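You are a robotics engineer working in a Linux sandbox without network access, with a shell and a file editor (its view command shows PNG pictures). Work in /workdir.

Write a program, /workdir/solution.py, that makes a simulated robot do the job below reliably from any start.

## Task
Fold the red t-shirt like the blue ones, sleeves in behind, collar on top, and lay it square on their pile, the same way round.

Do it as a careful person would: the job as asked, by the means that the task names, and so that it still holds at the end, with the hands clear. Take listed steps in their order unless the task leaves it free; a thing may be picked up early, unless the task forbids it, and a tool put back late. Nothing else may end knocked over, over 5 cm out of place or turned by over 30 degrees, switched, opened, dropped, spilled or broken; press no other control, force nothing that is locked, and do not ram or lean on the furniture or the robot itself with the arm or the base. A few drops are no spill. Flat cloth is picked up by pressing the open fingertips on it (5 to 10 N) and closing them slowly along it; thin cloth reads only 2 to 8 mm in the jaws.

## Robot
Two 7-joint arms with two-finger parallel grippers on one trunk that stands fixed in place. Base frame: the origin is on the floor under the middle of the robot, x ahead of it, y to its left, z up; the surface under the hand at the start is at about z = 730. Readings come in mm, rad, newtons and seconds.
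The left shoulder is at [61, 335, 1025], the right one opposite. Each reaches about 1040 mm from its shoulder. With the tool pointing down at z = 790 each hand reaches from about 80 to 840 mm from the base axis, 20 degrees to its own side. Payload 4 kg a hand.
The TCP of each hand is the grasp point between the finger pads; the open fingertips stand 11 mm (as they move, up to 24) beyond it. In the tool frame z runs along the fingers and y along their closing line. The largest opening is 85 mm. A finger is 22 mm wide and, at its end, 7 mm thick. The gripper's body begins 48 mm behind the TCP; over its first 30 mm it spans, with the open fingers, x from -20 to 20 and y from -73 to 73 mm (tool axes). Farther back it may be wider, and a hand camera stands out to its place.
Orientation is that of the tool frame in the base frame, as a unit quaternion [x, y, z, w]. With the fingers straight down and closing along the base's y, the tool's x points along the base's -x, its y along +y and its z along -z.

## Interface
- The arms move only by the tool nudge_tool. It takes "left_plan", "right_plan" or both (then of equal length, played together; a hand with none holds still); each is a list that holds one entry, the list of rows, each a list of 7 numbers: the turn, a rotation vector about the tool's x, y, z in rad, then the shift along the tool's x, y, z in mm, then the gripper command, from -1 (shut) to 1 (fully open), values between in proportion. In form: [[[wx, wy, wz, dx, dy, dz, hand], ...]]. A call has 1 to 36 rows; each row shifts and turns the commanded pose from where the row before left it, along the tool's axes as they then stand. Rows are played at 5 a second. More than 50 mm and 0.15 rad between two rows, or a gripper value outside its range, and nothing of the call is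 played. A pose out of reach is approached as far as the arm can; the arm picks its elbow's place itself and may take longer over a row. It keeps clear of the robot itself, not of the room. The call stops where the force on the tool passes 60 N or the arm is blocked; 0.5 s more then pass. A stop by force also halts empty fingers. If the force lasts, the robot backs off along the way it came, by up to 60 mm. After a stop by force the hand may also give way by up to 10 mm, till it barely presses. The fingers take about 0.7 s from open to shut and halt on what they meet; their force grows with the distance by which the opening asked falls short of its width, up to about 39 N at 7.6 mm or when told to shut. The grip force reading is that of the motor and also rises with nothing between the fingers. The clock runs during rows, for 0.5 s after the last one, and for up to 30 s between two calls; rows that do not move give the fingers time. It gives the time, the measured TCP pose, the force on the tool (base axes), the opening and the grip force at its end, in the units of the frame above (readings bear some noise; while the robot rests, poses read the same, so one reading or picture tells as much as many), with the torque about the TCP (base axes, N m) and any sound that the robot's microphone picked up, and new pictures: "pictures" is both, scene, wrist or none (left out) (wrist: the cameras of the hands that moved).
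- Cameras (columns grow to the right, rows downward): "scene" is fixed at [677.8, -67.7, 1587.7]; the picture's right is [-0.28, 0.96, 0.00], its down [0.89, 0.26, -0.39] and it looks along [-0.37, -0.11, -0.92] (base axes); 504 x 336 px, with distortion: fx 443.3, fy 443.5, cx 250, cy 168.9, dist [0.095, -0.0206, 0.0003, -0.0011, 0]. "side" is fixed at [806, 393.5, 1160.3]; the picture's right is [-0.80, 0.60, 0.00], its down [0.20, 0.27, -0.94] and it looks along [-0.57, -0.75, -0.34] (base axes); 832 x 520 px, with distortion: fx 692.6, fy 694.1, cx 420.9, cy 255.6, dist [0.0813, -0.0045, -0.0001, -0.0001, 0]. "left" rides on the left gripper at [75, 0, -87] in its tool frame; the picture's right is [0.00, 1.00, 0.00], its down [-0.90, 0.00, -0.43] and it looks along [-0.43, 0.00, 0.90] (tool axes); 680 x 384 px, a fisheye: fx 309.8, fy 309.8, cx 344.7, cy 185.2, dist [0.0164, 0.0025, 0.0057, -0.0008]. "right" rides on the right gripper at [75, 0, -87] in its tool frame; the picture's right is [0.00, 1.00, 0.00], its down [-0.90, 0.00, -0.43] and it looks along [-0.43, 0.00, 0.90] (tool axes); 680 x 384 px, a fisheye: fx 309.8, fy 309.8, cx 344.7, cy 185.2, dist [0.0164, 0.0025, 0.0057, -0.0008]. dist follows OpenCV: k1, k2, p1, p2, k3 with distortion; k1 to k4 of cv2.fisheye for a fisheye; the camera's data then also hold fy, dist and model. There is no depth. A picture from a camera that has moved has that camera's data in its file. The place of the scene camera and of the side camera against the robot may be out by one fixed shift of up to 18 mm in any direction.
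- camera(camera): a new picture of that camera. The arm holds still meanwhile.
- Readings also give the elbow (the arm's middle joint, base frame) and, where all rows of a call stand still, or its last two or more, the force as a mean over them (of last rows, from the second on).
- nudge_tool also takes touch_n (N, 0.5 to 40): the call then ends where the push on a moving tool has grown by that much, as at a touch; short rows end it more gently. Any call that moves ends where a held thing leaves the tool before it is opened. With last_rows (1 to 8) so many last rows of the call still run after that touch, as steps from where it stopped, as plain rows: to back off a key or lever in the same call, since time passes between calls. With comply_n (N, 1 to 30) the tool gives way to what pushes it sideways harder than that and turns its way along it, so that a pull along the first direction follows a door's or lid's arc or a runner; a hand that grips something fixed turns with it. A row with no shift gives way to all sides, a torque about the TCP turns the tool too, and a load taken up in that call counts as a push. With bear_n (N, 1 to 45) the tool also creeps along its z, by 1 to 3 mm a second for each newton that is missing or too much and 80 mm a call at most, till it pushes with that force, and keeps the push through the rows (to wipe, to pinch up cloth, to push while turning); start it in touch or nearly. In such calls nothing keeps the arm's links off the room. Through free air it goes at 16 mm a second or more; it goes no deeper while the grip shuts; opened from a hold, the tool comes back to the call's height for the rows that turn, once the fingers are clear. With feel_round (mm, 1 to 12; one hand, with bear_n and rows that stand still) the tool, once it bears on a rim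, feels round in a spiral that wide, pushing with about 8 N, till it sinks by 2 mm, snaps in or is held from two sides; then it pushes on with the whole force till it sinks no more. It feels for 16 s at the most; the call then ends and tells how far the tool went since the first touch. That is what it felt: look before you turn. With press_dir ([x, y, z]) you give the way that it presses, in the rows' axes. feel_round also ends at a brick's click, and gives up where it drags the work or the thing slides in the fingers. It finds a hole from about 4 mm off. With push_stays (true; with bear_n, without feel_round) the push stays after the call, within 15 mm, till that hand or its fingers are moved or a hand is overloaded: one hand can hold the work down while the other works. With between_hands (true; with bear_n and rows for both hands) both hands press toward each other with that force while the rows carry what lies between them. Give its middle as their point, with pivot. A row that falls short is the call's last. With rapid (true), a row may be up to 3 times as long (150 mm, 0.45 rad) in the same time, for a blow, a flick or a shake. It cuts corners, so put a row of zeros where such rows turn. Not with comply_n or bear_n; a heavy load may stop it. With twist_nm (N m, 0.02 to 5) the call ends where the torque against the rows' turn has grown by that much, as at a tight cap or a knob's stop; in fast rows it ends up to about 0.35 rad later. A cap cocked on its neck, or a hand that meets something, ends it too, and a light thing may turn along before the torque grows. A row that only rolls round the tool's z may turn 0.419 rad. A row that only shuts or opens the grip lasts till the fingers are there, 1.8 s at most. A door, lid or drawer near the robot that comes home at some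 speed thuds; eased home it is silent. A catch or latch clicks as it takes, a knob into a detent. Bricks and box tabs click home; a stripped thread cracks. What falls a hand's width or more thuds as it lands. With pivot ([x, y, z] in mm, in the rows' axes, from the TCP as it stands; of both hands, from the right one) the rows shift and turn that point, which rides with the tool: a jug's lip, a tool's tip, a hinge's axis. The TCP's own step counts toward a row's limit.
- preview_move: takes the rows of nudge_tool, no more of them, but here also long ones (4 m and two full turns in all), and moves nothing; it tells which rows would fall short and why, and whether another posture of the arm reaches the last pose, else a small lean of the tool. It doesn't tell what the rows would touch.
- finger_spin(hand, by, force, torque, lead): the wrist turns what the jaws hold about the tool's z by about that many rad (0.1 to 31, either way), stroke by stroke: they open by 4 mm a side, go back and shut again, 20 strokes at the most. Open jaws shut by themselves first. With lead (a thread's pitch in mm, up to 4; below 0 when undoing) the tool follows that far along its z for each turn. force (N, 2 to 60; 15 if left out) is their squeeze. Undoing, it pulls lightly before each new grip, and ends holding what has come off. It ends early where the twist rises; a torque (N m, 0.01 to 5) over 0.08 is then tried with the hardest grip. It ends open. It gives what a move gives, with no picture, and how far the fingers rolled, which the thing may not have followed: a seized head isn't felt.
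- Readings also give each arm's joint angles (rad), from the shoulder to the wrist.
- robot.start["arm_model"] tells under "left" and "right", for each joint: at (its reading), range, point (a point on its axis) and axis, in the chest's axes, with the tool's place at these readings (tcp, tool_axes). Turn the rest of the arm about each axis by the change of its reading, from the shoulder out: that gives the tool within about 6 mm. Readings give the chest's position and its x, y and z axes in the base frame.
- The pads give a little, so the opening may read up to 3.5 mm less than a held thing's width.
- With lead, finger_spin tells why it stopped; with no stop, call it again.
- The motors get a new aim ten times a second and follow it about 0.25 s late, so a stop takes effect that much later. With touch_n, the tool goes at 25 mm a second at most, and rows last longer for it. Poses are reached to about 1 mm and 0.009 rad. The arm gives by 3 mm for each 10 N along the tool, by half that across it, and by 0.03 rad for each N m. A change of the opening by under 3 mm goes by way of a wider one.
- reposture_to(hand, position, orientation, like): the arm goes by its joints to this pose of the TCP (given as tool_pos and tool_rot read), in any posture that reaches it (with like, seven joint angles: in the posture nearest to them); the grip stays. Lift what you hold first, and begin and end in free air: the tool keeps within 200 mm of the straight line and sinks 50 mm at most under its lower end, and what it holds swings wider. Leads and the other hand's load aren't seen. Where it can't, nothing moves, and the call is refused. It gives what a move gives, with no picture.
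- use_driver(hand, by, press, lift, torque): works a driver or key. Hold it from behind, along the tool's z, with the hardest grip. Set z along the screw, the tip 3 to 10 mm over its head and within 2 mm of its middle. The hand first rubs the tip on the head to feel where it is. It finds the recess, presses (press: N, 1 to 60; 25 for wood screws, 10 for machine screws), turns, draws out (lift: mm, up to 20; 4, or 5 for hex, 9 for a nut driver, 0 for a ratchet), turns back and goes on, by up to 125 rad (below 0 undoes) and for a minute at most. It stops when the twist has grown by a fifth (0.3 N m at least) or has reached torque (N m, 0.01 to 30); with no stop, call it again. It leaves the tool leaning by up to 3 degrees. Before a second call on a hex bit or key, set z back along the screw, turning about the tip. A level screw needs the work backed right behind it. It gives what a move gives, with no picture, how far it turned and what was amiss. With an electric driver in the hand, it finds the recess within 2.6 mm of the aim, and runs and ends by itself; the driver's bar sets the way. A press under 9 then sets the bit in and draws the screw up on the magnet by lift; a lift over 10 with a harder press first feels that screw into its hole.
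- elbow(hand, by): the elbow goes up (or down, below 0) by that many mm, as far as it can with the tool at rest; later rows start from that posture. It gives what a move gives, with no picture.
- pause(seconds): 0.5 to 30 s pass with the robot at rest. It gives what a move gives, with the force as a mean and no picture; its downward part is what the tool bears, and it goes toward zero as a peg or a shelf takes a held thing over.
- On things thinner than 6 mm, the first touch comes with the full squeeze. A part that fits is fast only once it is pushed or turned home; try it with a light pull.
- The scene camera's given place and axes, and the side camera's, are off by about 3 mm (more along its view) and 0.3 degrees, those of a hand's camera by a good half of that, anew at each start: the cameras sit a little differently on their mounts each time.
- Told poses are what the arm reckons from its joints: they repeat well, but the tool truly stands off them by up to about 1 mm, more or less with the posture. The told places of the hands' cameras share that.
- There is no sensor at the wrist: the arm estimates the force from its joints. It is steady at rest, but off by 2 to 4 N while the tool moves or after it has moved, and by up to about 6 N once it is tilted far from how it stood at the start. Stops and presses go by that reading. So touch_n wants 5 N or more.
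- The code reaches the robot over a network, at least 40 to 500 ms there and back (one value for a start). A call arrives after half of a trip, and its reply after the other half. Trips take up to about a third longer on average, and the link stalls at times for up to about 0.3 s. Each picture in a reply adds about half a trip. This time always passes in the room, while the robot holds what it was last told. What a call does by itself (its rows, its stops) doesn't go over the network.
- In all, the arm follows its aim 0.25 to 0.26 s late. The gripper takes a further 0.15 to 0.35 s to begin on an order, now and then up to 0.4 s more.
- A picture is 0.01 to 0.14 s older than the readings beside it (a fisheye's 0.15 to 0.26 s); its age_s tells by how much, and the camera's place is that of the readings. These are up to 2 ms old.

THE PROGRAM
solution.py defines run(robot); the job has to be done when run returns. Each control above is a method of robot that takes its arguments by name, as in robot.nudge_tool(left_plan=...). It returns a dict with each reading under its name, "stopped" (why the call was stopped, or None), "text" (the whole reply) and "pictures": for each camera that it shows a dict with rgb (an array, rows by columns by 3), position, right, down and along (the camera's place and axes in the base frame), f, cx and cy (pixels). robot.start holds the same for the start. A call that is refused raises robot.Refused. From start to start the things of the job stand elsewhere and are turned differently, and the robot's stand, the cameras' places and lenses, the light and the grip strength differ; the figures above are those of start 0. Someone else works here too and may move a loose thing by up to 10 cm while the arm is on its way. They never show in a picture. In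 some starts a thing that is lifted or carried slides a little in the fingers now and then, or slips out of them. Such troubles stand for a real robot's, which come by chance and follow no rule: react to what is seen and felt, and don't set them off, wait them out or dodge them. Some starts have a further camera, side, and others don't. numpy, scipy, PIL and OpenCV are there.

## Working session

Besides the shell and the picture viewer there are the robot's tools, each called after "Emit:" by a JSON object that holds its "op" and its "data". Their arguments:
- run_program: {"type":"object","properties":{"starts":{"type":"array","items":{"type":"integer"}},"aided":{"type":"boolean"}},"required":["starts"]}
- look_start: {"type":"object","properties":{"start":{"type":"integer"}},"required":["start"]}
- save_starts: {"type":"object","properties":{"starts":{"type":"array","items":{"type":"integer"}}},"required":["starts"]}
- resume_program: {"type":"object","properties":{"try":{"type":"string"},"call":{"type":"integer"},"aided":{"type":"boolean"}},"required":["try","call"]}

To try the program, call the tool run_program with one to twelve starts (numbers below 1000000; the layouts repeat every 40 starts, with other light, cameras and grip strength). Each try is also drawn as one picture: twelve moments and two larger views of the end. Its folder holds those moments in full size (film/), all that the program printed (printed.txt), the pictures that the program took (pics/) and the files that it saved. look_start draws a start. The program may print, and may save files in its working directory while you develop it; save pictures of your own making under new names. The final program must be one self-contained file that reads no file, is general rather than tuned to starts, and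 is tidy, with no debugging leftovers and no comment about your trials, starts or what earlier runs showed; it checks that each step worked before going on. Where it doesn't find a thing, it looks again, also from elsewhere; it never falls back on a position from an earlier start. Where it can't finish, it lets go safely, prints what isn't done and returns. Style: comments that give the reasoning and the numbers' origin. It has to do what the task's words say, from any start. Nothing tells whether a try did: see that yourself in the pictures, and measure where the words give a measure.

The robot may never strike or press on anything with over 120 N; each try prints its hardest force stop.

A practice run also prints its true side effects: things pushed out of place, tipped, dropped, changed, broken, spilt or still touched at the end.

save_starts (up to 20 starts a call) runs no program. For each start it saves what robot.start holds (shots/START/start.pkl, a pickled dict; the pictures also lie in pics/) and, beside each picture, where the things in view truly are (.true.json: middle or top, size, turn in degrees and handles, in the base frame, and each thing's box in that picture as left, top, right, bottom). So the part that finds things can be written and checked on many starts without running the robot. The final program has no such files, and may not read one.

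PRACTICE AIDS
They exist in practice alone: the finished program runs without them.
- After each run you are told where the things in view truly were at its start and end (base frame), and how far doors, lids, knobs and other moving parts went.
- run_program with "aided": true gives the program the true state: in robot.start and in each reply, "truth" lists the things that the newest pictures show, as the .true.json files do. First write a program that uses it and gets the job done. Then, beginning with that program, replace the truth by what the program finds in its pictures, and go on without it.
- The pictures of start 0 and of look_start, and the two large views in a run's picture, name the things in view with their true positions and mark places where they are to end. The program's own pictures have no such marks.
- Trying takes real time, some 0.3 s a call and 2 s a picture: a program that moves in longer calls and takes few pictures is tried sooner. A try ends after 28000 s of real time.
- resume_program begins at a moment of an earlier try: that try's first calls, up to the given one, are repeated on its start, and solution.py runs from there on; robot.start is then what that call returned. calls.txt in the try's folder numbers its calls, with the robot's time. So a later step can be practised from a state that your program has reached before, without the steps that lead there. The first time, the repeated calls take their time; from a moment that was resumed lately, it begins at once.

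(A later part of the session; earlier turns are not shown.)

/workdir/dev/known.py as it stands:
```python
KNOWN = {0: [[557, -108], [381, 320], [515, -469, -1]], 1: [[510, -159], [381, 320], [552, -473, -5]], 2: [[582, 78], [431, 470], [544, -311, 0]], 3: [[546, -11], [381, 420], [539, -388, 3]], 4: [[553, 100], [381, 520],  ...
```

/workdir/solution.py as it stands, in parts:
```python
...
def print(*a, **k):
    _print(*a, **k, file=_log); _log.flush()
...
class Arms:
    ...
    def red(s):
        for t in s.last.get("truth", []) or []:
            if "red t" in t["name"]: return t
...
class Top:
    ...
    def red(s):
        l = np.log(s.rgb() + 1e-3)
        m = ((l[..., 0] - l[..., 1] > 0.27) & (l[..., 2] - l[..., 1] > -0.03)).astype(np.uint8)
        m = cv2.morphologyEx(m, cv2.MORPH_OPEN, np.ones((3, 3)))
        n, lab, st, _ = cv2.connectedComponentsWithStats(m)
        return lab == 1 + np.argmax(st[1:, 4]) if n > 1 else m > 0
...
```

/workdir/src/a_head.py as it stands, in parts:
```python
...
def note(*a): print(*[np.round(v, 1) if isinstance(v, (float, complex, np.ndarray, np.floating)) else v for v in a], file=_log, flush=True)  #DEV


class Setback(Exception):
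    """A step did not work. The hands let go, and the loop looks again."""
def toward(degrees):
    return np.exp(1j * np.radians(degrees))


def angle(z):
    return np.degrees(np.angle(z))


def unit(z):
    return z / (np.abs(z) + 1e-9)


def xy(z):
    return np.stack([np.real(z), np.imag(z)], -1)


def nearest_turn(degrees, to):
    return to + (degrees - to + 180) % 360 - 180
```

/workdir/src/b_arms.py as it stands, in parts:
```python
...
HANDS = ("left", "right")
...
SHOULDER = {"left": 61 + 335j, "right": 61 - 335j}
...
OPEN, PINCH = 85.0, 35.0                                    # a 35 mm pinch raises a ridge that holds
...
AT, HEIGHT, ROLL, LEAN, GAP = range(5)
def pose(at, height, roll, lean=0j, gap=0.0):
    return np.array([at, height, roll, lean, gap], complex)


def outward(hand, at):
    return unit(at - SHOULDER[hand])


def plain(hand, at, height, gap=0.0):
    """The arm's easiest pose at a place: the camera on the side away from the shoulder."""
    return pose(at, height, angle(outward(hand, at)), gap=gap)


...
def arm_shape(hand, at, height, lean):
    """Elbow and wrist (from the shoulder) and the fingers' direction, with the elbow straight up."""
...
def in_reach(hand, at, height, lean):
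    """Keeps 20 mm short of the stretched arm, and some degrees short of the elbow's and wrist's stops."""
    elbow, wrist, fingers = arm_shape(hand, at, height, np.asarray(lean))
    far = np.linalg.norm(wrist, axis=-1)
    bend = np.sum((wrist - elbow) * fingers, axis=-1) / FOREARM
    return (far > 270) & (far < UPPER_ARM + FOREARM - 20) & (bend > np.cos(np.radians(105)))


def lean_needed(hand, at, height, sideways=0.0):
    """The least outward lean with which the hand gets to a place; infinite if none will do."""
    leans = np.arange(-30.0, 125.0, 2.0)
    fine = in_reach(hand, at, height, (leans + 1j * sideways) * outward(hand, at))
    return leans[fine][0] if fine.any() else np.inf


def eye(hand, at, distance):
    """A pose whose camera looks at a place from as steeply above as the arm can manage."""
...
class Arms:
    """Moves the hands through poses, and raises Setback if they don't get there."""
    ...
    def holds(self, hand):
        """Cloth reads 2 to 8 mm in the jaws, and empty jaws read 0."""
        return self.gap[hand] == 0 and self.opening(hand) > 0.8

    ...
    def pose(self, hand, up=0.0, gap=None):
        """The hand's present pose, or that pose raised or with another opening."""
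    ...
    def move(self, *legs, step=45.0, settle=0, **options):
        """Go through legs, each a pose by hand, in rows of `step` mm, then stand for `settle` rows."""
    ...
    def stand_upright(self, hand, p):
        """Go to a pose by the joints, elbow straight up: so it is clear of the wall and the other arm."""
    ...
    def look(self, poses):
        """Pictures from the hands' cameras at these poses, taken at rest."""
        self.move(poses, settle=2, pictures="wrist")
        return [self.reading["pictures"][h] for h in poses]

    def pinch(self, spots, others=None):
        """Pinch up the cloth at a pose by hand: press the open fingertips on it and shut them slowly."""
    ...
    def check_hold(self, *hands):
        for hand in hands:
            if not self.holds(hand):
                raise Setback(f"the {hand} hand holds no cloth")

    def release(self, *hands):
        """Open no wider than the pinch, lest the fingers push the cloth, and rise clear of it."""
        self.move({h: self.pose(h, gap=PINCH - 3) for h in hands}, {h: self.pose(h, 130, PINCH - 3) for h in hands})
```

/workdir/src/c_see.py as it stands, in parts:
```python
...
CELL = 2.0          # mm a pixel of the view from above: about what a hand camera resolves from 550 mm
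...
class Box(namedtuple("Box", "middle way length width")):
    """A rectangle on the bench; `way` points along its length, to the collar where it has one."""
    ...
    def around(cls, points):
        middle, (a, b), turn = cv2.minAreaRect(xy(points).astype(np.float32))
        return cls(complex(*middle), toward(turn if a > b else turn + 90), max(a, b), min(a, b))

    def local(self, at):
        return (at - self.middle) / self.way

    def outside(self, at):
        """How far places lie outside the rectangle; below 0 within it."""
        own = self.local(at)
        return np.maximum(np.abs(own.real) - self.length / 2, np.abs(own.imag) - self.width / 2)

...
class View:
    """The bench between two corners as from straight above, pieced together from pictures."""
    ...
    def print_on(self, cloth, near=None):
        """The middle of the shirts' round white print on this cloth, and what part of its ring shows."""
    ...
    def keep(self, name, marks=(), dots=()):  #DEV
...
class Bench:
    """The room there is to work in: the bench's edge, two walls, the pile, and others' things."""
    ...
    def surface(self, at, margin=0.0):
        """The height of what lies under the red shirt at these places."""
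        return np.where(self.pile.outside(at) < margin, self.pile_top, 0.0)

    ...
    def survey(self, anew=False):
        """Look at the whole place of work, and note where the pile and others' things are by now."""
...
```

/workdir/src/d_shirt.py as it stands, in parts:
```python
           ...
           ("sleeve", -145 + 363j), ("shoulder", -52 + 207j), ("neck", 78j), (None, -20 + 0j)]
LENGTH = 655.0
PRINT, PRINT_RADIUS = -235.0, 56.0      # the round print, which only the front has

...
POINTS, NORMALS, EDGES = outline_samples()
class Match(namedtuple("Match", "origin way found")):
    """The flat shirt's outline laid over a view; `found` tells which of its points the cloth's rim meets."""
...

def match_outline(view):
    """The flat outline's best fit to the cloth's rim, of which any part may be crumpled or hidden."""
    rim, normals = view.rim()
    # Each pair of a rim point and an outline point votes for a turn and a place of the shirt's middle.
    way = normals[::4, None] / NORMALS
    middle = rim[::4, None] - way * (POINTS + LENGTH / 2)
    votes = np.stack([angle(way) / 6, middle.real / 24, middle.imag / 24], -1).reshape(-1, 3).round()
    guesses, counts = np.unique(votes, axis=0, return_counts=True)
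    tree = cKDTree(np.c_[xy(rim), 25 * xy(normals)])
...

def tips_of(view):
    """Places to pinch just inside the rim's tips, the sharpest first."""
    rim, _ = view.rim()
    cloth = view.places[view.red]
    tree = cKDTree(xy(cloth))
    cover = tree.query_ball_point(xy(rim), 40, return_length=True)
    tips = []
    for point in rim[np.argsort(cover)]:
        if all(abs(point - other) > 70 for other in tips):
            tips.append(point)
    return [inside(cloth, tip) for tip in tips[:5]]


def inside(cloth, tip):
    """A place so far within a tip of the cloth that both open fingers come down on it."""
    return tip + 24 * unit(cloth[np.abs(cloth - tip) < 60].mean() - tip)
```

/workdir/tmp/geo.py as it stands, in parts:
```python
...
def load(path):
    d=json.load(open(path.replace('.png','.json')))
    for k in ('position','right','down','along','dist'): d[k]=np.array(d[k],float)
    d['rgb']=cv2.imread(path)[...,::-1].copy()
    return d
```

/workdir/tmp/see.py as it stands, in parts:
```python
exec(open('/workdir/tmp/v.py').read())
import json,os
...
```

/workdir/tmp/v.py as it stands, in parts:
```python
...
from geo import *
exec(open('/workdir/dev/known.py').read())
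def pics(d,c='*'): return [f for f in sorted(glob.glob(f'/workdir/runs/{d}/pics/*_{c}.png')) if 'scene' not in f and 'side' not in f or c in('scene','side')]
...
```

```bash
cd /workdir; python3 - <<'E'
s=open('src/d_shirt.py').read()
a=s.index('def tips_of'); b=s.index('def inside')
s=s[:a]+'''def tips_of(view):
    """Places to pinch just inside the rim's tips: the sharpest first, and of two alike the nearer."""
    rim, _ = view.rim()
    cloth = view.places[view.red]
    # A square corner covers a quarter of a circle round its tip, a straight edge a half.
    cover = cKDTree(xy(cloth)).query_ball_point(xy(rim), 40, return_length=True) * CELL ** 2 / (np.pi * 40 ** 2)
    tips = []
    for point in rim[np.argsort(cover + 0.0003 * rim.real)]:
        if all(abs(point - other) > 70 for other in tips):
            tips.append(point)
    return [inside(cloth, tip) for tip in tips[:5]]


'''+s[b:]
s=s.replace('''def match_outline(view):''','''    def shoulder_hold(self, side):
        """The own point, as near the shoulder's end as the edge lies flat, to take this side up by; or None."""
        own = POINTS if side > 0 else POINTS.conj()
        edge = np.flatnonzero(np.isin(EDGES, ("sleeve", "shoulder")) & (own.imag > 0))
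        flat = edge[np.convolve(self.found[edge], np.ones(7), "same") > 5.5]
        if not flat.size:
            return None
        best = flat[np.argmin(np.abs(own[flat] - SHOULDER_END))] % (len(POINTS) // 2)
        return POINTS[best] - 20 * NORMALS[best]


def match_outline(view):''').replace('''mean()


    def shoulder_hold''','''mean()

    def shoulder_hold''')
s=s.replace('''LENGTH = 655.0
''','''LENGTH, HEM_CORNER, SHOULDER_END = 655.0, -655 + 240j, -52 + 207j
''')
open('src/d_shirt.py','w').write(s)
E
cat > src/e_steps.py <<'E'

# ---------------------------------------------------------------------------------------------
# The steps
# ---------------------------------------------------------------------------------------------
# Cloth that hangs from the hands is laid flat by lowering them along a 45 degree line: it then
# neither slides nor buckles, and the face that looks the way they go comes to lie downward.
LAYING = 30.0       # mm a row while laying


def spot(hand, at, bench):
    """A pinch at a point. The hand leans about its closing line only, so both fingertips press."""
    height = float(bench.surface(at, margin=25))
    lean = lean_needed(hand, at, height)
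    if lean > 50:
        raise Setback(f"the {hand} hand cannot get down to the cloth")
    return plain(hand, at, height + 3) + pose(0, 0, 0, max(lean, 0) * outward(hand, at))


def ridge(hand, at, way, bench, leans):
    """A pinch that raises a ridge along `way`, with the first of these leans that is in reach."""
    height = float(bench.surface(at, margin=15))
    for lean in leans:
        if in_reach(hand, at, height, lean * way):
            return pose(at, height + 3, nearest_turn(angle(way), angle(outward(hand, at))), lean * way)
    raise Setback(f"the {hand} hand cannot get down to the cloth")


def shortfall(hand, at, height, way):
    """By how far a place must be shifted along `way` for the hand to get there with room to spare."""
    return next((shift for shift in range(0, 600, 10)
                 if np.isfinite(lean_needed(hand, at + shift * way + 10 * outward(hand, at), height))), 600)


def abreast(x, y, span, height):
    """Poses of both hands side by side, the left one at (x, y)."""
    return {"left": plain("left", complex(x, y), height), "right": plain("right", complex(x, y - span), height)}


def span_of(arms):
    left, right = (arms.pose(h) for h in HANDS)
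    return np.hypot(*np.abs(left - right)[[AT, HEIGHT]])


def open_out(arms, bench, corner):
    """Take a crumpled shirt by a corner, and work along to a hold on one side's shoulder and hem."""
    # Hung from a hem corner the shirt is 790 mm long, and its lowest point is the opposite sleeve.
    # Drawn over the bench, that point trails last, where the other hand can pinch it.
    hang = complex(bench.near + 320, bench.left - 150)
    hang -= 1j * shortfall("right", hang, 815, -1j)
    arms.pinch({"right": spot("right", corner, bench)},
               others={"left": plain("left", hang - 60 + 340j, 370, OPEN)})
    arms.move({"right": arms.pose("right", up=150)}, {"right": plain("right", hang, 815)}, settle=3)
    view = bench.view(arms.look({"right": plain("right", hang - 600j, 400), "left": eye("left", hang - 110j, 380)})[1:])
    arms.check_hold("right")
    if not view.red.any():
        raise Setback("the shirt's trailing end was not seen")
    cloth = view.places[view.red]
    tail = inside(cloth, cloth[np.argmax(cloth.imag)])
    view.keep("tail", [tail])  #DEV
    arms.pinch({"left": spot("left", tail, bench)})

    # Stretched between the two, the shirt hangs doubled, and its deeper half (550 mm with the sag)
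    # ends in the other sleeve. That is laid out at the near edge, where the left hand reaches best.
    span = min(span_of(arms) + 30, 715)
    x, y = max(bench.near + 50, 330), bench.left - 70
    arms.move({"left": arms.pose("left", up=120)}, abreast(x, y, span, 610), settle=3)
    arms.move(abreast(x + 20, y, span, 540), abreast(x + 410, y, span, 170),
              {"left": plain("left", complex(x + 480, y - 60), 35)}, step=LAYING)
    arms.check_hold(*HANDS)
    arms.release("left")
    view = bench.view(arms.look({"left": eye("left", complex(x + 170, y - span / 2), 450)}))
    match = match_outline(view)
    held = arms.pose("right")[AT]
    side = min((1, -1), key=lambda side: abs(match.at(HEM_CORNER, side) - held))
    shoulder = match.shoulder_hold(side)
    note("diagonal: score", match.found.sum(), "way", angle(match.way), "side", side, "corner off", abs(match.at(HEM_CORNER, side) - held), "shoulder", shoulder)  #DEV
    view.keep("diag", [match.at(shoulder, side)] if shoulder else [], match.at(POINTS)[match.found])  #DEV
    if match.found.sum() > 45 and shoulder and abs(match.at(HEM_CORNER, side) - held) < 260:
        arms.pinch({"left": spot("left", match.at(shoulder, side), bench)})
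        lay_side(arms, bench, abs(shoulder - HEM_CORNER) - 25)
    else:
        end = held + 110
        arms.move({"right": plain("right", end, float(bench.surface(end, margin=40)) + 35)}, step=LAYING)
        arms.release("right")


def turn_over(arms, bench, match, side, shoulder):
    """Take up a side that lies flat by its shoulder and hem corner, and lay the shirt out anew."""
    corner = HEM_CORNER + 20 - 20j
    arms.pinch({"left": spot("left", match.at(shoulder, side), bench),
                "right": spot("right", match.at(corner, side), bench)})
    lay_side(arms, bench, abs(shoulder - corner))


def lay_side(arms, bench, span):
    """Lay the shirt, held by one side, from the back toward the robot: its other side comes out flat."""
    y = bench.left - 110
    x = bench.back - 100
    x -= shortfall("left", complex(x, y), 630, -1)
    arms.move({h: arms.pose(h, up=130) for h in HANDS}, abreast(x, y, span, 630), settle=3)
    # The sleeve hangs 560 mm deep. Only the far half must be flat: over the last stretch the
    # hands draw away from the things on the left, and let the rest sink in folds.
    last = abreast(x - 490, y - 80, span - 80, 30)
    last["right"][HEIGHT] += bench.surface(last["right"][AT], margin=40)
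    arms.move(abreast(x - 15, y, span, 565), abreast(x - 350, y, span, 240), last, step=LAYING)
    arms.check_hold(*HANDS)
    arms.release(*HANDS)


class Line:
    """A fold line held taut between the hands, which turn with it so as not to twist the cloth."""

    def __init__(self, arms, stretch):
        self.arms = arms
        left, right = self.start = np.array([arms.pose(h) for h in HANDS])
        self.middle, self.way = (left[AT] + right[AT]) / 2, unit(left[AT] - right[AT])
        self.span = abs(left[AT] - right[AT]) + stretch

    def at(self, middle, height, way):
        turn = way / self.way
        return {hand: pose(middle + end * self.span * way, height, p[ROLL] + angle(turn), p[LEAN] * turn)
                for hand, end, p in zip(HANDS, (0.5, -0.5), self.start)}

    def carry(self, clear, middle, height, way):
        """Lift it straight to `clear`, and take it to hang still at a place, turning in small steps."""
        parts = np.linspace(0, 1, 5)[1:]
        self.arms.move(self.at(self.middle, 70, self.way), self.at(self.middle, clear, self.way),
                       *(self.at(self.middle + (middle - self.middle) * part, clear + (height - clear) * part,
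                                 self.way * toward(angle(way / self.way) * part)) for part in parts), settle=4)


def place_for_strip(bench, side, width):
    """The middle and direction with which the strip best fits the free room, aslant.

    Aslant, the hands can take it side by side afterward. Each cost is a trespass in mm, weighted.
    """
    way, x, y = np.meshgrid(toward(np.arange(30, 61, 5)), np.arange(200, 460, 10), np.arange(150, 550, 10))
    way, middle = way.ravel(), (bench.near + x + 1j * (bench.left - y)).ravel()
    outline = (np.linspace(-345, 345, 15)[:, None] + np.array([-0.5j, 0.5j]) * (width + 20)).ravel()
    cloth = middle[:, None] + way[:, None] * outline
    upper_hold = middle + way * (295 + 0.5j * side * width)

    def over(excess):
        return np.maximum(excess, 0).reshape(len(middle), -1).max(axis=1)
    cost = (over(bench.near - 30 - cloth.real) + 3 * over(cloth.real - bench.back + 40)
            + 3 * over(cloth.imag - bench.left - 20) + 0.7 * over(10 - bench.pile.outside(cloth))
            + 0.4 * over(np.abs(upper_hold - SHOULDER["left"]) - 800) + 0.2 * angle(way))
    if bench.things.size:
        cost += 2 * over(50 - cKDTree(xy(bench.things)).query(xy(cloth))[0])
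    best = np.argmin(cost)
    note("strip at", middle[best] - complex(bench.near, bench.left), angle(way[best]), "cost", cost[best])  #DEV
    return middle[best], way[best]


def fold_lengthwise(arms, bench, match, side):
    """Fold both sides, with their sleeves, in behind, in one move.

    Pinched up along one fold line, that side drops behind the front. The far side hangs lowest:
    it is laid down going backward, and the front is then laid forward over it.
    """
    width = bench.pile.width + 3
    # The shoulder slopes by 0.4 from the neck; the pinch keeps 22 mm below it.
    upper = match.at(-22 - 0.4 * (width / 2 - 78) + 0.5j * width, side)
    # Both fingertips must stand on one level, so the lower pinch keeps off the pile's edge.
    choices = match.at(np.arange(20 - LENGTH, 100 - LENGTH, 5) + 0.5j * width, side)
    lower = choices[np.argmax(np.minimum(np.abs(bench.pile.outside(choices)), 25))]
    leans = sorted((along + 1j * across for along in range(-20, 41, 5) for across in range(-12, 13, 2)),
                   key=lambda lean: abs(lean.real) + 4 * abs(lean.imag))
    note("J pinch", upper, lower, "u", ((lower - match.origin) / match.way).real, "off pile", bench.pile.outside(lower))  #DEV
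    arms.pinch({"left": ridge("left", upper, -match.way, bench, leans), "right": ridge("right", lower, match.way, bench, leans)})
    line = Line(arms, stretch=10)
    middle, way = place_for_strip(bench, side, width)
    forward = 1j * side * way
    end = middle + forward * width / 2 + way * (LENGTH / 2 + ((line.middle - match.origin) / match.way).real)
    # The sleeve's tip hangs 363 mm and half the width below the hands. They turn back where the
    # far fold line has reached the bench: 25 mm beyond it and 15 mm higher, as the cloth bends in a curve.
    turning = end - forward * (width + 25)
    line.carry(250, turning + forward * 235, width + 250, way)
    arms.move(line.at(turning, width + 15, way), line.at(end - forward * 25, 25, way),
              {**line.at(end, 8, way), "step": 14}, step=28)
    arms.check_hold(*HANDS)
    arms.release(*HANDS)


def fold_across(arms, bench, view, strip):
    """Pinch the strip up where its cross fold belongs, and lay it on the pile, the hem end beneath."""
    pile, length = bench.pile, bench.pile.length + 5
    own = strip.local(view.places[view.red])
    fold = own.real.max() - length
    across = own.imag[np.abs(own.real - fold) < 15]
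    # Both hands lean to the right: that keeps the right one's camera off the wall beside the pile.
    arms.pinch({hand: ridge(hand, strip.middle + strip.way * complex(fold, edge), -1j * strip.way, bench, (22, 30, 38))
                for hand, edge in zip(HANDS, (across.max() - 24, across.min() + 24))})
    line = Line(arms, stretch=4)
    way = 1j * pile.way
    end = pile.middle - pile.way * length / 2
    hang = end + pile.way * (length + 45)
    height = bench.pile_top + length + 40
    # Where the left hand can't reach, the shirt is laid short of the pile and drawn on afterward.
    short = way * max(shortfall("left", at + way * line.span / 2, up, way) for at, up in ((hang, height), (end, 50)))
    note("cross: short", abs(short), "span", line.span)  #DEV
    line.carry(height, hang + short, height, way)
    arms.move(line.at(end + short + pile.way * 25, bench.pile_top + 35, way),
              {**line.at(end + short, bench.pile_top + 17, way), "step": 14}, step=28)
    arms.check_hold(*HANDS)
    arms.release(*HANDS)


def draw_square(arms, bench, packet):
    """Draw the folded shirt toward its place by the middle of the edge that leads."""
    pile = bench.pile
    error = (pile.middle - packet.middle) / packet.way
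    if abs(error.imag) > abs(error.real):
        grip = 1j * np.sign(error.imag) * (packet.width / 2 - 26)
    else:
        grip = np.sign(error.real) * (packet.length / 2 - 26)
    at, to = packet.middle + packet.way * grip, pile.middle + pile.way * grip
    leans = sorted(range(-40, 41, 5), key=abs)
    arms.pinch({"right": ridge("right", at, 1j * packet.way, bench, leans)})
    held = arms.pose("right")
    arms.move({"right": held + pose(0, 8, 0)}, {"right": held + pose(to - at, 8, angle(pile.way / packet.way))}, step=15)
    arms.check_hold("right")
    arms.release("right")


def let_go(arms, bench):
    """After a setback: put down what the hands still hold, over the free room, and get clear."""
    holding = [h for h in HANDS if arms.holds(h)]
    empty = [h for h in HANDS if h not in holding]
    try:
        if empty:
            arms.move({h: arms.pose(h, up=max(0, 200 - arms.pose(h)[HEIGHT].real), gap=OPEN) for h in empty})
        if holding:
            now = np.array([arms.pose(h) for h in holding])
            shift = complex(bench.near + 330, bench.left - 300) - now[:, AT].mean()
            shift -= 1j * max(0, (now[:, AT] + shift).imag.max() - bench.left + 110)
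            aside = {h: plain(h, complex(380, SHOULDER[h].imag + (150 if h == "left" else -50)), 400, OPEN) for h in empty}
            arms.move({**aside, **{h: plain(h, p[AT] + shift, max(p[HEIGHT].real, 150)) for h, p in zip(holding, now)}},
                      {h: plain(h, p[AT] + shift, 90) for h, p in zip(holding, now)})
    except Setback as why:
        print(f"While putting the shirt down, {why}.")
        note("let_go:", why)  #DEV
    try:
        arms.release(*(holding or HANDS))
    except Setback as why:
        print(f"While letting go, {why}.")
        note("let_go2:", why)  #DEV

E
cat > src/f_run.py <<'E'

# ---------------------------------------------------------------------------------------------
# Choosing the step
# ---------------------------------------------------------------------------------------------
def misfit(packet, pile):
    """The most by which a corner of the folded shirt lies off the pile's, along or across it."""
    return np.abs(xy((packet.corners() - pile.corners()) / pile.way)).max()


def take_step(arms, bench, rounds):
    """Look, and take the step that fits what is seen. True if none is needed any more."""
    view = bench.survey()
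    if view.red.sum() * CELL ** 2 < 120 ** 2:
        raise Setback("the red shirt was not seen on the bench")
    pile = bench.pile
    box = Box.around(view.places[view.red])
    fills = view.red.sum() * CELL ** 2 / (box.length * box.width)
    mark, shows = view.print_on(view.red)
    box = box._replace(way=box.way * (1 if box.local(mark).real * (box.length - 2 * abs(PRINT)) > 0 else -1))
    note("SEE box", box.middle, angle(box.way), box.length, box.width, "fills", round(float(fills), 3) * 100, "print", box.local(mark), shows * 100)  #DEV

    if shows > 0.7 and fills > 0.86 and abs(box.width - pile.width) < 30 and abs(box.local(mark).imag) < 22:
        if abs(box.length - pile.length) < 30:
            view.keep("packet", [*pile.corners()], box.corners())  #DEV
            note("PACKET misfit", misfit(box, pile), (box.corners() - pile.corners()) / pile.way)  #DEV
            if misfit(box, pile) < 18:
                return True
            draw_square(arms, bench, box)
            return False
        if abs(box.length - LENGTH) < 60 and -20 < angle(box.way) < 75:
            view.keep("strip", [mark], box.corners())  #DEV
            note("CROSS")  #DEV
            fold_across(arms, bench, view, box)
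            return False

    match = match_outline(view)
    side = max((1, -1), key=lambda side: match.shows(side, "side", "sleeve", "shoulder"))
    corner = match.shows(side, near=HEM_CORNER)
    shoulder = match.shoulder_hold(side)
    front = view.print_on(view.red, near=match.at(PRINT))[1]
    note("MATCH score", match.found.sum(), "way", angle(match.way), "side", side, "corner", corner * 100, "shoulder", shoulder, "front", front * 100, {e: int(100 * match.shows(side, e)) for e in ("hem", "side", "armpit", "cuff", "sleeve", "shoulder", "neck")})  #DEV
    view.keep("see", [match.at(PRINT)], match.at(POINTS)[match.found])  #DEV
    flat = match.found.sum() > 70
    if flat and shoulder and 15 < angle(match.way) < 150:
        if front > 0.3 and match.shows(side, "side") > 0.5 and match.shows(side, "shoulder") > 0.5:
            note("JFOLD")  #DEV
            fold_lengthwise(arms, bench, match, side)
            return False
        if corner > 0.5:
            note("TURN")  #DEV
            turn_over(arms, bench, match, side, shoulder)
            return False
    # A true hem corner is the best to begin with. Mere tips are taken in turn, lest a bad one be tried for ever.
    corners = [match.at(HEM_CORNER + 18 - 18j, s) for s in (side, -side) if flat and match.shows(s, near=HEM_CORNER) > 0.6]
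    tips = tips_of(view)
    tips = tips[rounds[0] % 2:] + tips
    rounds[0] += 1
    reachable = [at for at in corners + tips if lean_needed("right", at, 0) < 45 and at.real > bench.near + 20]
    if not reachable:
        raise Setback("no corner of the shirt is within reach")
    note("OPEN", reachable[0], len(corners))  #DEV
    open_out(arms, bench, reachable[0])
    return False


def run(robot):
    arms = Arms(robot)
    try:
        bench = Bench(arms)
    except Setback as why:
        print(f"The shirt is not folded: {why}.")
        return
    rounds = [0]
    for _ in range(STEPS):
        try:
            if take_step(arms, bench, rounds):
                print("The red shirt lies folded on the pile.")
                note("DONE")  #DEV
                return
        except Setback as why:
            print(f"Trying again, since {why}.")
            note("SETBACK", why)  #DEV
            let_go(arms, bench)
    print("The red shirt does not lie folded on the pile: it did not come right in the steps allowed.")
STEPS = 6  #DEV
E
cat > build.sh <<'E'
#!/bin/bash
cd /workdir; cat src/a_head.py src/b_arms.py src/c_see.py src/d_shirt.py src/e_steps.py src/f_run.py "$@" > solution.py; python3 -m py_compile solution.py && wc -l solution.py
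E
chmod +x build.sh; ./build.sh; cat tmp/mock.py | head -3; python3 - <<'E'
import pickle
import numpy as np
for i in range(0,40,3):
    s=pickle.load(open(f'/workdir/shots/{i}/start.pkl','rb')); print(i,s.get('chest position'), s['left_tool_pos'], s['right_tool_pos'])
print(s.keys())
E
```

```text
931 solution.py
# kinematic stand-in for the robot: checks that a program runs through, replaying given pictures
import numpy as np, pickle, sys, glob
from scipy.spatial.transform import Rotation as Rot
0 [0.0, 0.0, 1024.8] [450.0, 95.6, 1054.0] [450.2, -385.6, 1047.6]
3 [-0.1, 0.1, 1024.9] [445.9, 113.3, 1101.1] [501.1, -210.3, 1027.7]
6 [0.0, 0.1, 1025.0] [376.2, -18.3, 1002.9] [365.8, -565.3, 1085.7]
9 [0.1, -0.0, 1024.7] [518.0, 166.3, 1033.1] [482.7, -250.0, 1051.7]
12 [0.1, 0.1, 1024.9] [465.4, 279.5, 1093.1] [442.1, -123.8, 1097.6]
15 [0.0, 0.1, 1024.9] [482.6, 249.5, 1044.4] [489.3, -236.9, 1021.7]
18 [0.2, 0.0, 1025.0] [503.9, 203.1, 1021.0] [441.3, -129.2, 1085.4]
21 [0.1, 0.1, 1024.8] [440.2, 134.1, 1051.9] [415.3, -197.2, 1109.4]
24 [0.0, -0.0, 1024.7] [453.5, 75.8, 1073.0] [434.4, -327.4, 1106.9]
27 [0.1, -0.1, 1024.9] [444.5, 116.4, 1104.1] [468.5, -275.7, 1074.3]
30 [0.1, 0.1, 1024.8] [451.4, 85.3, 1081.2] [482.6, -400.7, 1031.9]
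33 [0.1, -0.1, 1024.7] [506.1, 197.4, 1028.4] [424.0, -178.7, 1069.0]
36 [0.1, 0.0, 1024.9] [423.1, 179.7, 1062.5] [465.3, -282.4, 1103.6]
39 [0.1, 0.0, 1024.8] [372.9, 47.6, 1044.6] [489.2, -528.4, 1016.6]
dict_keys(['stopped', 'text', 'time', 'left_tool_pos', 'left_tool_rot', 'left_ft_force', 'left_wrist_torque', 'left_opening', 'left_grip_force', 'left_joint angles', 'left_elbow', 'right_tool_pos', 'right_tool_rot', 'right_ft_force', 'right_wrist_torque', 'right_opening', 'right_grip_force', 'right_joint angles', 'right_elbow', 'chest position', 'chest axes', 'pictures', 'arm_model'])
```

```bash
cd /workdir; cat > tmp/dry.py <<'E'
import os,sys,pickle,numpy as np,cv2
os.chdir('/workdir/tmp')
exec(open('/workdir/dev/known.py').read())
exec(open('/workdir/solution.py').read())
note=lambda *a:0
Arms.info=lambda s,t:0
View.keep=lambda *a,**k:0
def seg(a,b,n=7): return a+(b-a)*np.linspace(0,1,n)[:,None]
class Mock:
    class Refused(Exception): pass
    def __init__(s,i,B):
        s.start=pickle.load(open(f'/workdir/shots/{i}/start.pkl','rb')); s.r=dict(s.start); s.B=B; s.reset()
    def reset(s): s.m=dict(arm=999,wall=999,key=999,table=999,far=0,near=999,t=0,roll=0,lean=0,front=999)
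    def body(s,h,p,R):
        tip=p+22*R[:,2]; sh=np.append(xy(SHOULDER[h]),1025)
        lean=np.degrees(np.arccos(np.clip(-R[2,2],-1,1)))*unit(complex(*R[:2,2]))
        e,w,f=arm_shape(h,complex(*tip[:2]),tip[2]-730,np.asarray(lean))
        s.m['far']=max(s.m['far'],np.linalg.norm(w)); s.m['front']=min(s.m['front'],(complex(*w[:2])/outward(h,complex(*tip[:2]))).real); s.m['lean']=max(s.m['lean'],abs(lean))
        pts=np.vstack([seg(sh,sh+e),seg(sh+e,sh+w),seg(sh+w,p-100*R[:,2]),[p+R@[75,0,-87],p+R@[0,55,-65],p+R@[0,-55,-65],tip]])
        rad=np.r_[[60]*7,[50]*7,[45]*7,25,20,20,5]
        return pts,rad,sh+e
    def check(s,P):
        b={h:s.body(h,*P[h]) for h in HANDS}
        d=np.linalg.norm(b['left'][0][:,None]-b['right'][0],axis=-1)-b['left'][1][:,None]-b['right'][1]
        s.m['arm']=min(s.m['arm'],d.min())
        for pts,rad,_ in b.values():
            s.m['wall']=min(s.m['wall'],(pts[:,1]-rad-s.B.right).min(),(s.B.back-pts[:,0]-rad).min())
            s.m['table']=min(s.m['table'],(pts[:-1,2]-rad[:-1]-730-s.B.surface(pts[:-1,0]+1j*pts[:-1,1])).min())
            k=np.array([s.B.near+135,s.B.left+8,790]); s.m['key']=min(s.m['key'],(np.linalg.norm(pts-k,axis=1)-rad-30).min())
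        return b
    def reposture_to(s,hand,position,orientation,like):
        s.r=dict(s.r); s.r[hand+'_tool_pos']=position; s.r[hand+'_tool_rot']=orientation; return s.r
    def nudge_tool(s,**k):
        r=dict(s.r); P={h:(np.array(r[h+'_tool_pos']),Rotation.from_quat(r[h+'_tool_rot']).as_matrix()) for h in HANDS}
        hs=[h for h in HANDS if h+'_plan' in k]; n=len(k[hs[0]+'_plan'][0]); assert 1<=n<=36
        for i in range(n):
            for h in hs:
                w=k[h+'_plan'][0][i]; p,R=P[h]
                assert np.linalg.norm(w[:3])<=.15 and np.linalg.norm(w[3:6])<=50 and abs(w[6])<=1,w
                if np.linalg.norm(w[:3])>0.1489: s.m['roll']+=1
                P[h]=(p+R@w[3:6],R@Rotation.from_rotvec(w[:3]).as_matrix()); r[h+'_opening']=max(4,(w[6]+1)*42.5)
            b=s.check(P)
        for h in HANDS:
            r[h+'_tool_pos']=(P[h][0]-[0,0,12*('bear_n' in k and h in hs)]).tolist(); r[h+'_tool_rot']=Rotation.from_matrix(P[h][1]).as_quat().tolist(); r[h+'_elbow']=b[h][2].tolist()
        s.m['t']+=n*.2+.6+2*('bear_n' in k); r['pictures']={h:None for h in HANDS}; s.r=r; return r
def fake(B,poly):
    v=View.__new__(View); lo,hi=complex(B.near-60,B.right),complex(B.back,B.left+160)
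    v.places=np.arange(hi.real,lo.real,-CELL)[:,None]+1j*np.arange(hi.imag,lo.imag,-CELL)
    m=np.zeros(v.places.shape,'u1'); cv2.fillPoly(m,[np.int32([[(hi.imag-z.imag)/2,(hi.real-z.real)/2] for z in poly])],1); v.red=m>0
    return v
SH=np.array([p for _,p in OUTLINE]); SH=np.r_[SH,SH.conj()[::-1]]
def layout(i):
    K=KNOWN[i]; B=Bench.__new__(Bench); B.near=K[1][0]-135.; B.back=B.near+700; B.left=K[1][1]-8.; B.right=K[1][1]-1005.
    B.pile=Box(complex(*K[2][:2]),toward(K[2][2]),360.,277.); B.pile_top=31.
    k=complex(*K[1]); B.things=np.array([k-8j,k-65+35j,k+150+35j,k+200+50j,k+350+70j,k+450+70j])
    B.find_pile=lambda *a:0; B.find_things=lambda *a:0
    return B
def go(i):
    B=layout(i); R=Mock(i,B); A=Arms(R); B.arms=A; out=[]
    for h in HANDS: A.stand_upright(h,eye(h,790+1j*SHOULDER[h].imag,590))
    def stage(name,f):
        R.reset()
        try: f(); e=''
        except Setback as w:
            e=str(w); let_go(A,B)
        m=R.m; bad=e or m['arm']<25 or m['wall']<20 or m['key']<40 or m['table']<15 or m['far']>722 or m['front']<40 or m['roll']
        out.append(m['t'])
        if bad or '-v' in sys.argv: print(i,KNOWN[i][1],name,e,{k:round(float(v)) for k,v in m.items() if k!='near'})
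    def survey():
        B.view=lambda p:None; B.survey()
    stage('survey',survey)
    views=[]
    def view(p):
        r=A.pose('right')[AT]
        if not views: v=fake(B,[r+500j,r+300j+80,r,r+300j-80])
        else:
            way=toward(90+50-90-0)*1j; way=toward(140); o=r+100-way*(HEM_CORNER); v=fake(B,o+way*SH)
        views.append(v); return v
    B.view=view
    stage('open',lambda:open_out(A,B,complex(*KNOWN[i][0])-40-120j))
    stage('survey',survey)
    M=Match(complex(B.back-100-565+200,B.left-110+66),1j,np.ones(len(POINTS),bool))
    stage('turn',lambda:turn_over(A,B,M,-1,M.shoulder_hold(-1)))
    stage('survey',survey)
    stage('J',lambda:fold_lengthwise(A,B,M,-1))
    stage('survey',survey)
    mid,way=place_for_strip(B,-1,280); S=Box(mid,way,675.,280.)
    if '-s' in sys.argv: print(i,KNOWN[i][1],np.round(mid-complex(B.near,B.left)),round(angle(way)))
    stage('cross',lambda:fold_across(A,B,fake(B,S.corners()[[0,1,3,2]]),S))
    stage('survey',survey)
    stage('draw',lambda:draw_square(A,B,B.pile._replace(middle=B.pile.middle+60j)))
    return out
if __name__=='__main__':
    ids=[int(a) for a in sys.argv[1:] if a[0]!='-'] or range(40)
    for i in ids: t=go(i)
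    print(np.round(t))
E
time python3 tmp/dry.py -v -s 0 19 34
```

```text
0 [381, 320] survey  {'arm': 333, 'wall': 167, 'key': 307, 'table': 235, 'far': 707, 't': 5, 'roll': 0, 'lean': 18, 'front': 232}
0 [381, 320] open  {'arm': 219, 'wall': 57, 'key': 114, 'table': 82, 'far': 715, 't': 60, 'roll': 0, 'lean': 76, 'front': 133}
0 [381, 320] survey  {'arm': 333, 'wall': 167, 'key': 206, 'table': 235, 'far': 707, 't': 5, 'roll': 0, 'lean': 16, 'front': 232}
0 [381, 320] turn  {'arm': 345, 'wall': 95, 'key': 114, 'table': 82, 'far': 714, 't': 19, 'roll': 0, 'lean': 60, 'front': 296}
0 [381, 320] survey  {'arm': 333, 'wall': 167, 'key': 206, 'table': 235, 'far': 707, 't': 5, 'roll': 0, 'lean': 16, 'front': 232}
0 [381, 320] J  {'arm': 322, 'wall': 65, 'key': 164, 'table': 44, 'far': 714, 't': 22, 'roll': 0, 'lean': 46, 'front': 241}
0 [381, 320] survey  {'arm': 333, 'wall': 95, 'key': 280, 'table': 192, 'far': 707, 't': 7, 'roll': 0, 'lean': 23, 'front': 232}
0 [381, 320] (310-330j) 45
0 [381, 320] cross  {'arm': 70, 'wall': 47, 'key': 180, 'table': 76, 'far': 714, 't': 21, 'roll': 0, 'lean': 72, 'front': 284}
0 [381, 320] survey  {'arm': 95, 'wall': 63, 'key': 307, 'table': 224, 'far': 707, 't': 6, 'roll': 0, 'lean': 21, 'front': 232}
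0 [381, 320] draw  {'arm': 346, 'wall': 54, 'key': 307, 'table': 78, 'far': 706, 't': 12, 'roll': 0, 'lean': 16, 'front': 489}
19 [381, 20] survey  {'arm': 230, 'wall': 213, 'key': 331, 'table': 235, 'far': 698, 't': 6, 'roll': 0, 'lean': 28, 'front': 353}
19 [381, 20] open  {'arm': 111, 'wall': 95, 'key': 131, 'table': 80, 'far': 715, 't': 59, 'roll': 0, 'lean': 76, 'front': 239}
19 [381, 20] survey  {'arm': 205, 'wall': 214, 'key': 206, 'table': 235, 'far': 698, 't': 5, 'roll': 0, 'lean': 28, 'front': 353}
19 [381, 20] turn  {'arm': 203, 'wall': 95, 'key': 131, 'table': 81, 'far': 716, 't': 19, 'roll': 0, 'lean': 76, 'front': 441}
19 [381, 20] survey  {'arm': 205, 'wall': 214, 'key': 206, 'table': 235, 'far': 698, 't': 5, 'roll': 0, 'lean': 28, 'front': 353}
19 [381, 20] J  {'arm': 352, 'wall': 120, 'key': 162, 'table': 23, 'far': 715, 't': 22, 'roll': 0, 'lean': 56, 'front': 226}
19 [381, 20] survey  {'arm': 230, 'wall': 148, 'key': 289, 'table': 171, 'far': 698, 't': 6, 'roll': 0, 'lean': 38, 'front': 353}
19 [381, 20] (290-350j) 55
19 [381, 20] cross  {'arm': 57, 'wall': 194, 'key': 204, 'table': 76, 'far': 715, 't': 21, 'roll': 0, 'lean': 89, 'front': 309}
19 [381, 20] survey  {'arm': 107, 'wall': 214, 'key': 342, 'table': 235, 'far': 698, 't': 5, 'roll': 0, 'lean': 28, 'front': 315}
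19 [381, 20] draw  {'arm': 375, 'wall': 33, 'key': 389, 'table': 78, 'far': 715, 't': 12, 'roll': 0, 'lean': 28, 'front': 567}
34 [481, 520] survey  {'arm': 335, 'wall': 90, 'key': 355, 'table': 235, 'far': 709, 't': 5, 'roll': 0, 'lean': 22, 'front': 332}
34 [481, 520] open  {'arm': 255, 'wall': 78, 'key': 106, 'table': 79, 'far': 714, 't': 60, 'roll': 0, 'lean': 108, 'front': 206}
34 [481, 520] survey  {'arm': 335, 'wall': 90, 'key': 208, 'table': 235, 'far': 709, 't': 5, 'roll': 0, 'lean': 22, 'front': 332}
34 [481, 520] turn  {'arm': 339, 'wall': 90, 'key': 106, 'table': 81, 'far': 715, 't': 19, 'roll': 0, 'lean': 76, 'front': 395}
34 [481, 520] survey  {'arm': 335, 'wall': 90, 'key': 208, 'table': 235, 'far': 709, 't': 5, 'roll': 0, 'lean': 22, 'front': 332}
34 [481, 520] J  {'arm': 263, 'wall': 90, 'key': 164, 'table': 44, 'far': 715, 't': 21, 'roll': 0, 'lean': 48, 'front': 400}
34 [481, 520] survey  {'arm': 335, 'wall': 90, 'key': 313, 'table': 187, 'far': 709, 't': 7, 'roll': 0, 'lean': 27, 'front': 332}
34 [481, 520] (290-350j) 55
34 [481, 520] cross the right hand cannot get down to the cloth {'arm': 340, 'wall': 90, 'key': 422, 'table': 235, 'far': 714, 't': 2, 'roll': 0, 'lean': 36, 'front': 509}
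34 [481, 520] survey  {'arm': 335, 'wall': 90, 'key': 355, 'table': 235, 'far': 709, 't': 5, 'roll': 0, 'lean': 33, 'front': 332}
34 [481, 520] draw  {'arm': 357, 'wall': 56, 'key': 422, 'table': 78, 'far': 702, 't': 11, 'roll': 0, 'lean': 22, 'front': 561}
[ 5. 60.  5. 19.  5. 21.  7.  2.  5. 11.]
real	0m2.179s
user	0m2.226s
sys	0m0.081s
```

```bash
cd /workdir; time python3 tmp/dry.py | cut -c1-230
```

```text
3 [381, 420] cross  {'arm': 67, 'wall': 16, 'key': 180, 'table': 76, 'far': 715, 't': 21, 'roll': 0, 'lean': 60, 'front': 282}
5 [381, 520] cross  {'arm': 70, 'wall': 8, 'key': 180, 'table': 76, 'far': 715, 't': 21, 'roll': 0, 'lean': 55, 'front': 286}
5 [381, 520] survey  {'arm': 91, 'wall': 19, 'key': 348, 'table': 220, 'far': 709, 't': 7, 'roll': 0, 'lean': 21, 'front': 235}
7 [331, 470] open  {'arm': 233, 'wall': 2, 'key': 106, 'table': 82, 'far': 714, 't': 60, 'roll': 0, 'lean': 86, 'front': 119}
7 [331, 470] cross the left hand cannot get down to the cloth {'arm': 325, 'wall': 140, 'key': 293, 'table': 235, 'far': 710, 't': 2, 'roll': 0, 'lean': 26, 'front': 464}
10 [331, 270] open  {'arm': 199, 'wall': 12, 'key': 121, 'table': 51, 'far': 715, 't': 60, 'roll': 0, 'lean': 70, 'front': 150}
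11 [381, 520] cross  {'arm': 70, 'wall': 17, 'key': 180, 'table': 76, 'far': 715, 't': 21, 'roll': 0, 'lean': 43, 'front': 224}
13 [331, 370] open  {'arm': 242, 'wall': 2, 'key': 113, 'table': 82, 'far': 715, 't': 60, 'roll': 0, 'lean': 78, 'front': 114}
14 [431, 70] J  {'arm': 373, 'wall': 91, 'key': 135, 'table': -12, 'far': 714, 't': 22, 'roll': 0, 'lean': 68, 'front': 183}
15 [331, 470] open  {'arm': 235, 'wall': 2, 'key': 106, 'table': 82, 'far': 714, 't': 60, 'roll': 0, 'lean': 86, 'front': 119}
15 [331, 470] cross the left hand cannot get down to the cloth {'arm': 325, 'wall': 140, 'key': 293, 'table': 235, 'far': 709, 't': 2, 'roll': 0, 'lean': 26, 'front': 464}
18 [331, 470] open  {'arm': 234, 'wall': 2, 'key': 106, 'table': 82, 'far': 714, 't': 60, 'roll': 0, 'lean': 86, 'front': 119}
18 [331, 470] cross the left hand cannot get down to the cloth {'arm': 324, 'wall': 140, 'key': 293, 'table': 235, 'far': 713, 't': 2, 'roll': 0, 'lean': 24, 'front': 470}
20 [331, 170] cross  {'arm': 19, 'wall': 53, 'key': 180, 'table': 76, 'far': 714, 't': 21, 'roll': 0, 'lean': 77, 'front': 308}
22 [431, 470] cross  {'arm': 69, 'wall': 12, 'key': 180, 'table': 76, 'far': 715, 't': 20, 'roll': 0, 'lean': 60, 'front': 309}
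23 [331, 470] open  {'arm': 231, 'wall': 2, 'key': 106, 'table': 82, 'far': 715, 't': 60, 'roll': 0, 'lean': 86, 'front': 119}
23 [331, 470] cross the left hand cannot get down to the cloth {'arm': 325, 'wall': 140, 'key': 293, 'table': 235, 'far': 709, 't': 2, 'roll': 0, 'lean': 26, 'front': 464}
25 [331, 420] open  {'arm': 252, 'wall': 2, 'key': 109, 'table': 82, 'far': 715, 't': 60, 'roll': 0, 'lean': 82, 'front': 113}
27 [331, 370] open  {'arm': 242, 'wall': 2, 'key': 113, 'table': 82, 'far': 715, 't': 59, 'roll': 0, 'lean': 78, 'front': 114}
28 [331, 320] open  {'arm': 219, 'wall': 7, 'key': 117, 'table': 82, 'far': 715, 't': 60, 'roll': 0, 'lean': 74, 'front': 133}
29 [431, 470] cross  {'arm': 69, 'wall': 15, 'key': 180, 'table': 76, 'far': 715, 't': 21, 'roll': 0, 'lean': 55, 'front': 252}
30 [331, 320] open  {'arm': 219, 'wall': 7, 'key': 117, 'table': 82, 'far': 715, 't': 60, 'roll': 0, 'lean': 74, 'front': 133}
34 [481, 520] cross the right hand cannot get down to the cloth {'arm': 340, 'wall': 90, 'key': 422, 'table': 235, 'far': 714, 't': 2, 'roll': 0, 'lean': 36, 'front': 509}
35 [431, 470] cross  {'arm': 69, 'wall': 18, 'key': 180, 'table': 76, 'far': 715, 't': 21, 'roll': 0, 'lean': 53, 'front': 270}
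36 [331, 420] open  {'arm': 253, 'wall': 2, 'key': 109, 'table': 82, 'far': 715, 't': 60, 'roll': 0, 'lean': 82, 'front': 113}
36 [331, 420] cross  {'arm': 70, 'wall': 16, 'key': 180, 'table': 76, 'far': 713, 't': 21, 'roll': 0, 'lean': 50, 'front': 235}
38 [331, 320] open  {'arm': 219, 'wall': 7, 'key': 117, 'table': 82, 'far': 715, 't': 59, 'roll': 0, 'lean': 74, 'front': 133}
39 [381, 270] cross  {'arm': 70, 'wall': 15, 'key': 180, 'table': 76, 'far': 715, 't': 20, 'roll': 0, 'lean': 69, 'front': 314}
[ 5. 59.  5. 19.  5. 22.  6. 20.  6. 12.]
real	0m24.289s
user	0m24.116s
sys	0m0.299s
```

```bash
cd /workdir; python3 - <<'E'
s=open('src/e_steps.py').read()
a=s.index('def ridge'); b=s.index('def shortfall')
s=s[:a]+'''def ridge(hand, at, way, bench, lean=0):
    """A pinch that raises a ridge along `way`, the camera standing out that way too.

    The hand leans along the ridge by as near to `lean` as reach allows. A lean across it
    lifts one fingertip off the cloth, so that counts five times as much, and stays small.
    """
    height = float(bench.surface(at, margin=15))
    along, across = np.meshgrid(np.arange(-24, 43, 3), np.arange(-14, 15))
    leans = (along + 1j * across) * way
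    cost = np.where(in_reach(hand, at, height, leans), np.abs(along - lean) + 5 * np.abs(across), np.inf)
    if np.isinf(cost.min()):
        raise Setback(f"the {hand} hand cannot get down to the cloth")
    return pose(at, height + 3, nearest_turn(angle(way), angle(outward(hand, at))), leans.flat[np.argmin(cost)])


'''+s[b:]
s=s.replace('''def abreast(x, y, span, height):''','''def tucked(hand, at, height):
    """A plain pose with a lean that draws the camera back over the fingertips, away from a wall."""
    return plain(hand, at, height) + pose(0, 0, 0, 28 * outward(hand, at))


def abreast(x, y, span, height):''')
s=s.replace('''{"left": plain("left", complex(x + 480, y - 60), 35)}''','''{"left": tucked("left", complex(x + 480, y - 60), 35)}''')
s=s.replace('''{"right": plain("right", end, float''','''{"right": tucked("right", end, float''')
s=s.replace('''    def __init__(self, arms, stretch):
        self.arms = arms
''','''    def __init__(self, arms, stretch, lean=0):
        self.arms, self.lean = arms, lean
''')
s=s.replace('''        turn = way / self.way
        return {hand: pose(middle + end * self.span * way, height, p[ROLL] + angle(turn), p[LEAN] * turn)
''','''        return {hand: pose(middle + end * self.span * way, height, p[ROLL] + angle(way / self.way), -self.lean * way)
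''')
s=s.replace('''        self.arms.move(self.at(self.middle, 70, self.way), self.at(self.middle, clear, self.way),
''','''        self.arms.move(self.at(self.middle, clear, self.way),
''')
s=s.replace('''    upper_hold = middle + way * (295 + 0.5j * side * width)
''','''    # The holds farthest from their shoulders: the left hand's now, and the right hand's in the cross fold.
    left_far = np.abs(middle + way * (295 + 0.5j * side * width) - SHOULDER["left"])
    right_far = np.abs(middle - way * (25 + 0.4j * width) - SHOULDER["right"])
''')
s=s.replace('''            + 0.4 * over(np.abs(upper_hold - SHOULDER["left"]) - 800) + 0.2 * angle(way))''','''            + 0.2 * over(left_far - 800) + 2 * over(left_far - 930) + 1.5 * over(right_far - 725) + 0.2 * angle(way))''')
a=s.index('    leans = sorted((along'); b=s.index('    note("J pinch"')
s=s[:a]+'''    # The cameras stand out toward the collar, where they end on top as the hands lean; unless the wrist can't roll so far.
    camera = match.way * (1 if abs(angle(match.way / outward("left", upper))) < 145 else -1)
'''+s[b:]
s=s.replace('''ridge("left", upper, -match.way, bench, leans), "right": ridge("right", lower, match.way, bench, leans)''','''ridge("left", upper, camera, bench), "right": ridge("right", lower, match.way, bench)''')
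s=s.replace('''bench, (22, 30, 38))''','''bench, lean=21)''').replace('''Line(arms, stretch=4)''','''Line(arms, stretch=4, lean=30)''')
s=s.replace('''    leans = sorted(range(-40, 41, 5), key=abs)
''','').replace('''1j * packet.way, bench, leans)''','''1j * packet.way, bench, lean=-6)''')
open('src/e_steps.py','w').write(s)
E
./build.sh; python3 tmp/dry.py -s | cut -c1-230
```

```text
942 solution.py
0 [381, 320] (310-330j) 45
1 [381, 320] (300-320j) 40
2 [431, 470] (290-300j) 35
3 [381, 420] (310-330j) 45
4 [381, 520] (290-310j) 35
5 [381, 520] (310-330j) 45
6 [331, 70] (310-330j) 45
7 [331, 470] (310-330j) 45
8 [431, 470] (300-320j) 40
9 [381, 370] (290-300j) 35
10 [331, 270] (290-310j) 35
11 [381, 520] (310-330j) 45
12 [381, 520] (290-300j) 35
13 [331, 370] (290-310j) 35
14 [431, 70] (290-350j) 55
14 [431, 70] cross the left hand cannot reach that far {'arm': 49, 'wall': 174, 'key': 205, 'table': 76, 'far': 714, 't': 12, 'roll': 0, 'lean': 25, 'front': 506}
15 [331, 470] (290-300j) 35
16 [381, 520] (310-330j) 45
17 [381, 220] (310-330j) 45
18 [331, 470] (310-330j) 45
19 [381, 20] (300-350j) 55
20 [331, 170] (290-300j) 35
21 [381, 420] (310-330j) 45
22 [431, 470] (310-330j) 45
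23 [331, 470] (310-330j) 45
24 [381, 370] (350-540j) 60
25 [331, 420] (310-330j) 45
26 [381, 370] (310-330j) 45
27 [331, 370] (290-310j) 35
28 [331, 320] (310-330j) 45
29 [431, 470] (310-330j) 45
30 [331, 320] (290-300j) 35
31 [381, 320] (310-330j) 45
32 [381, 420] (310-330j) 45
33 [381, 470] (290-310j) 35
34 [481, 520] (290-370j) 35
35 [431, 470] (310-330j) 45
36 [331, 420] (310-330j) 45
37 [431, 470] (310-330j) 45
38 [331, 320] (290-310j) 35
39 [381, 270] (310-330j) 45
[ 5. 59.  5. 19.  5. 22.  6. 20.  6. 12.]
```

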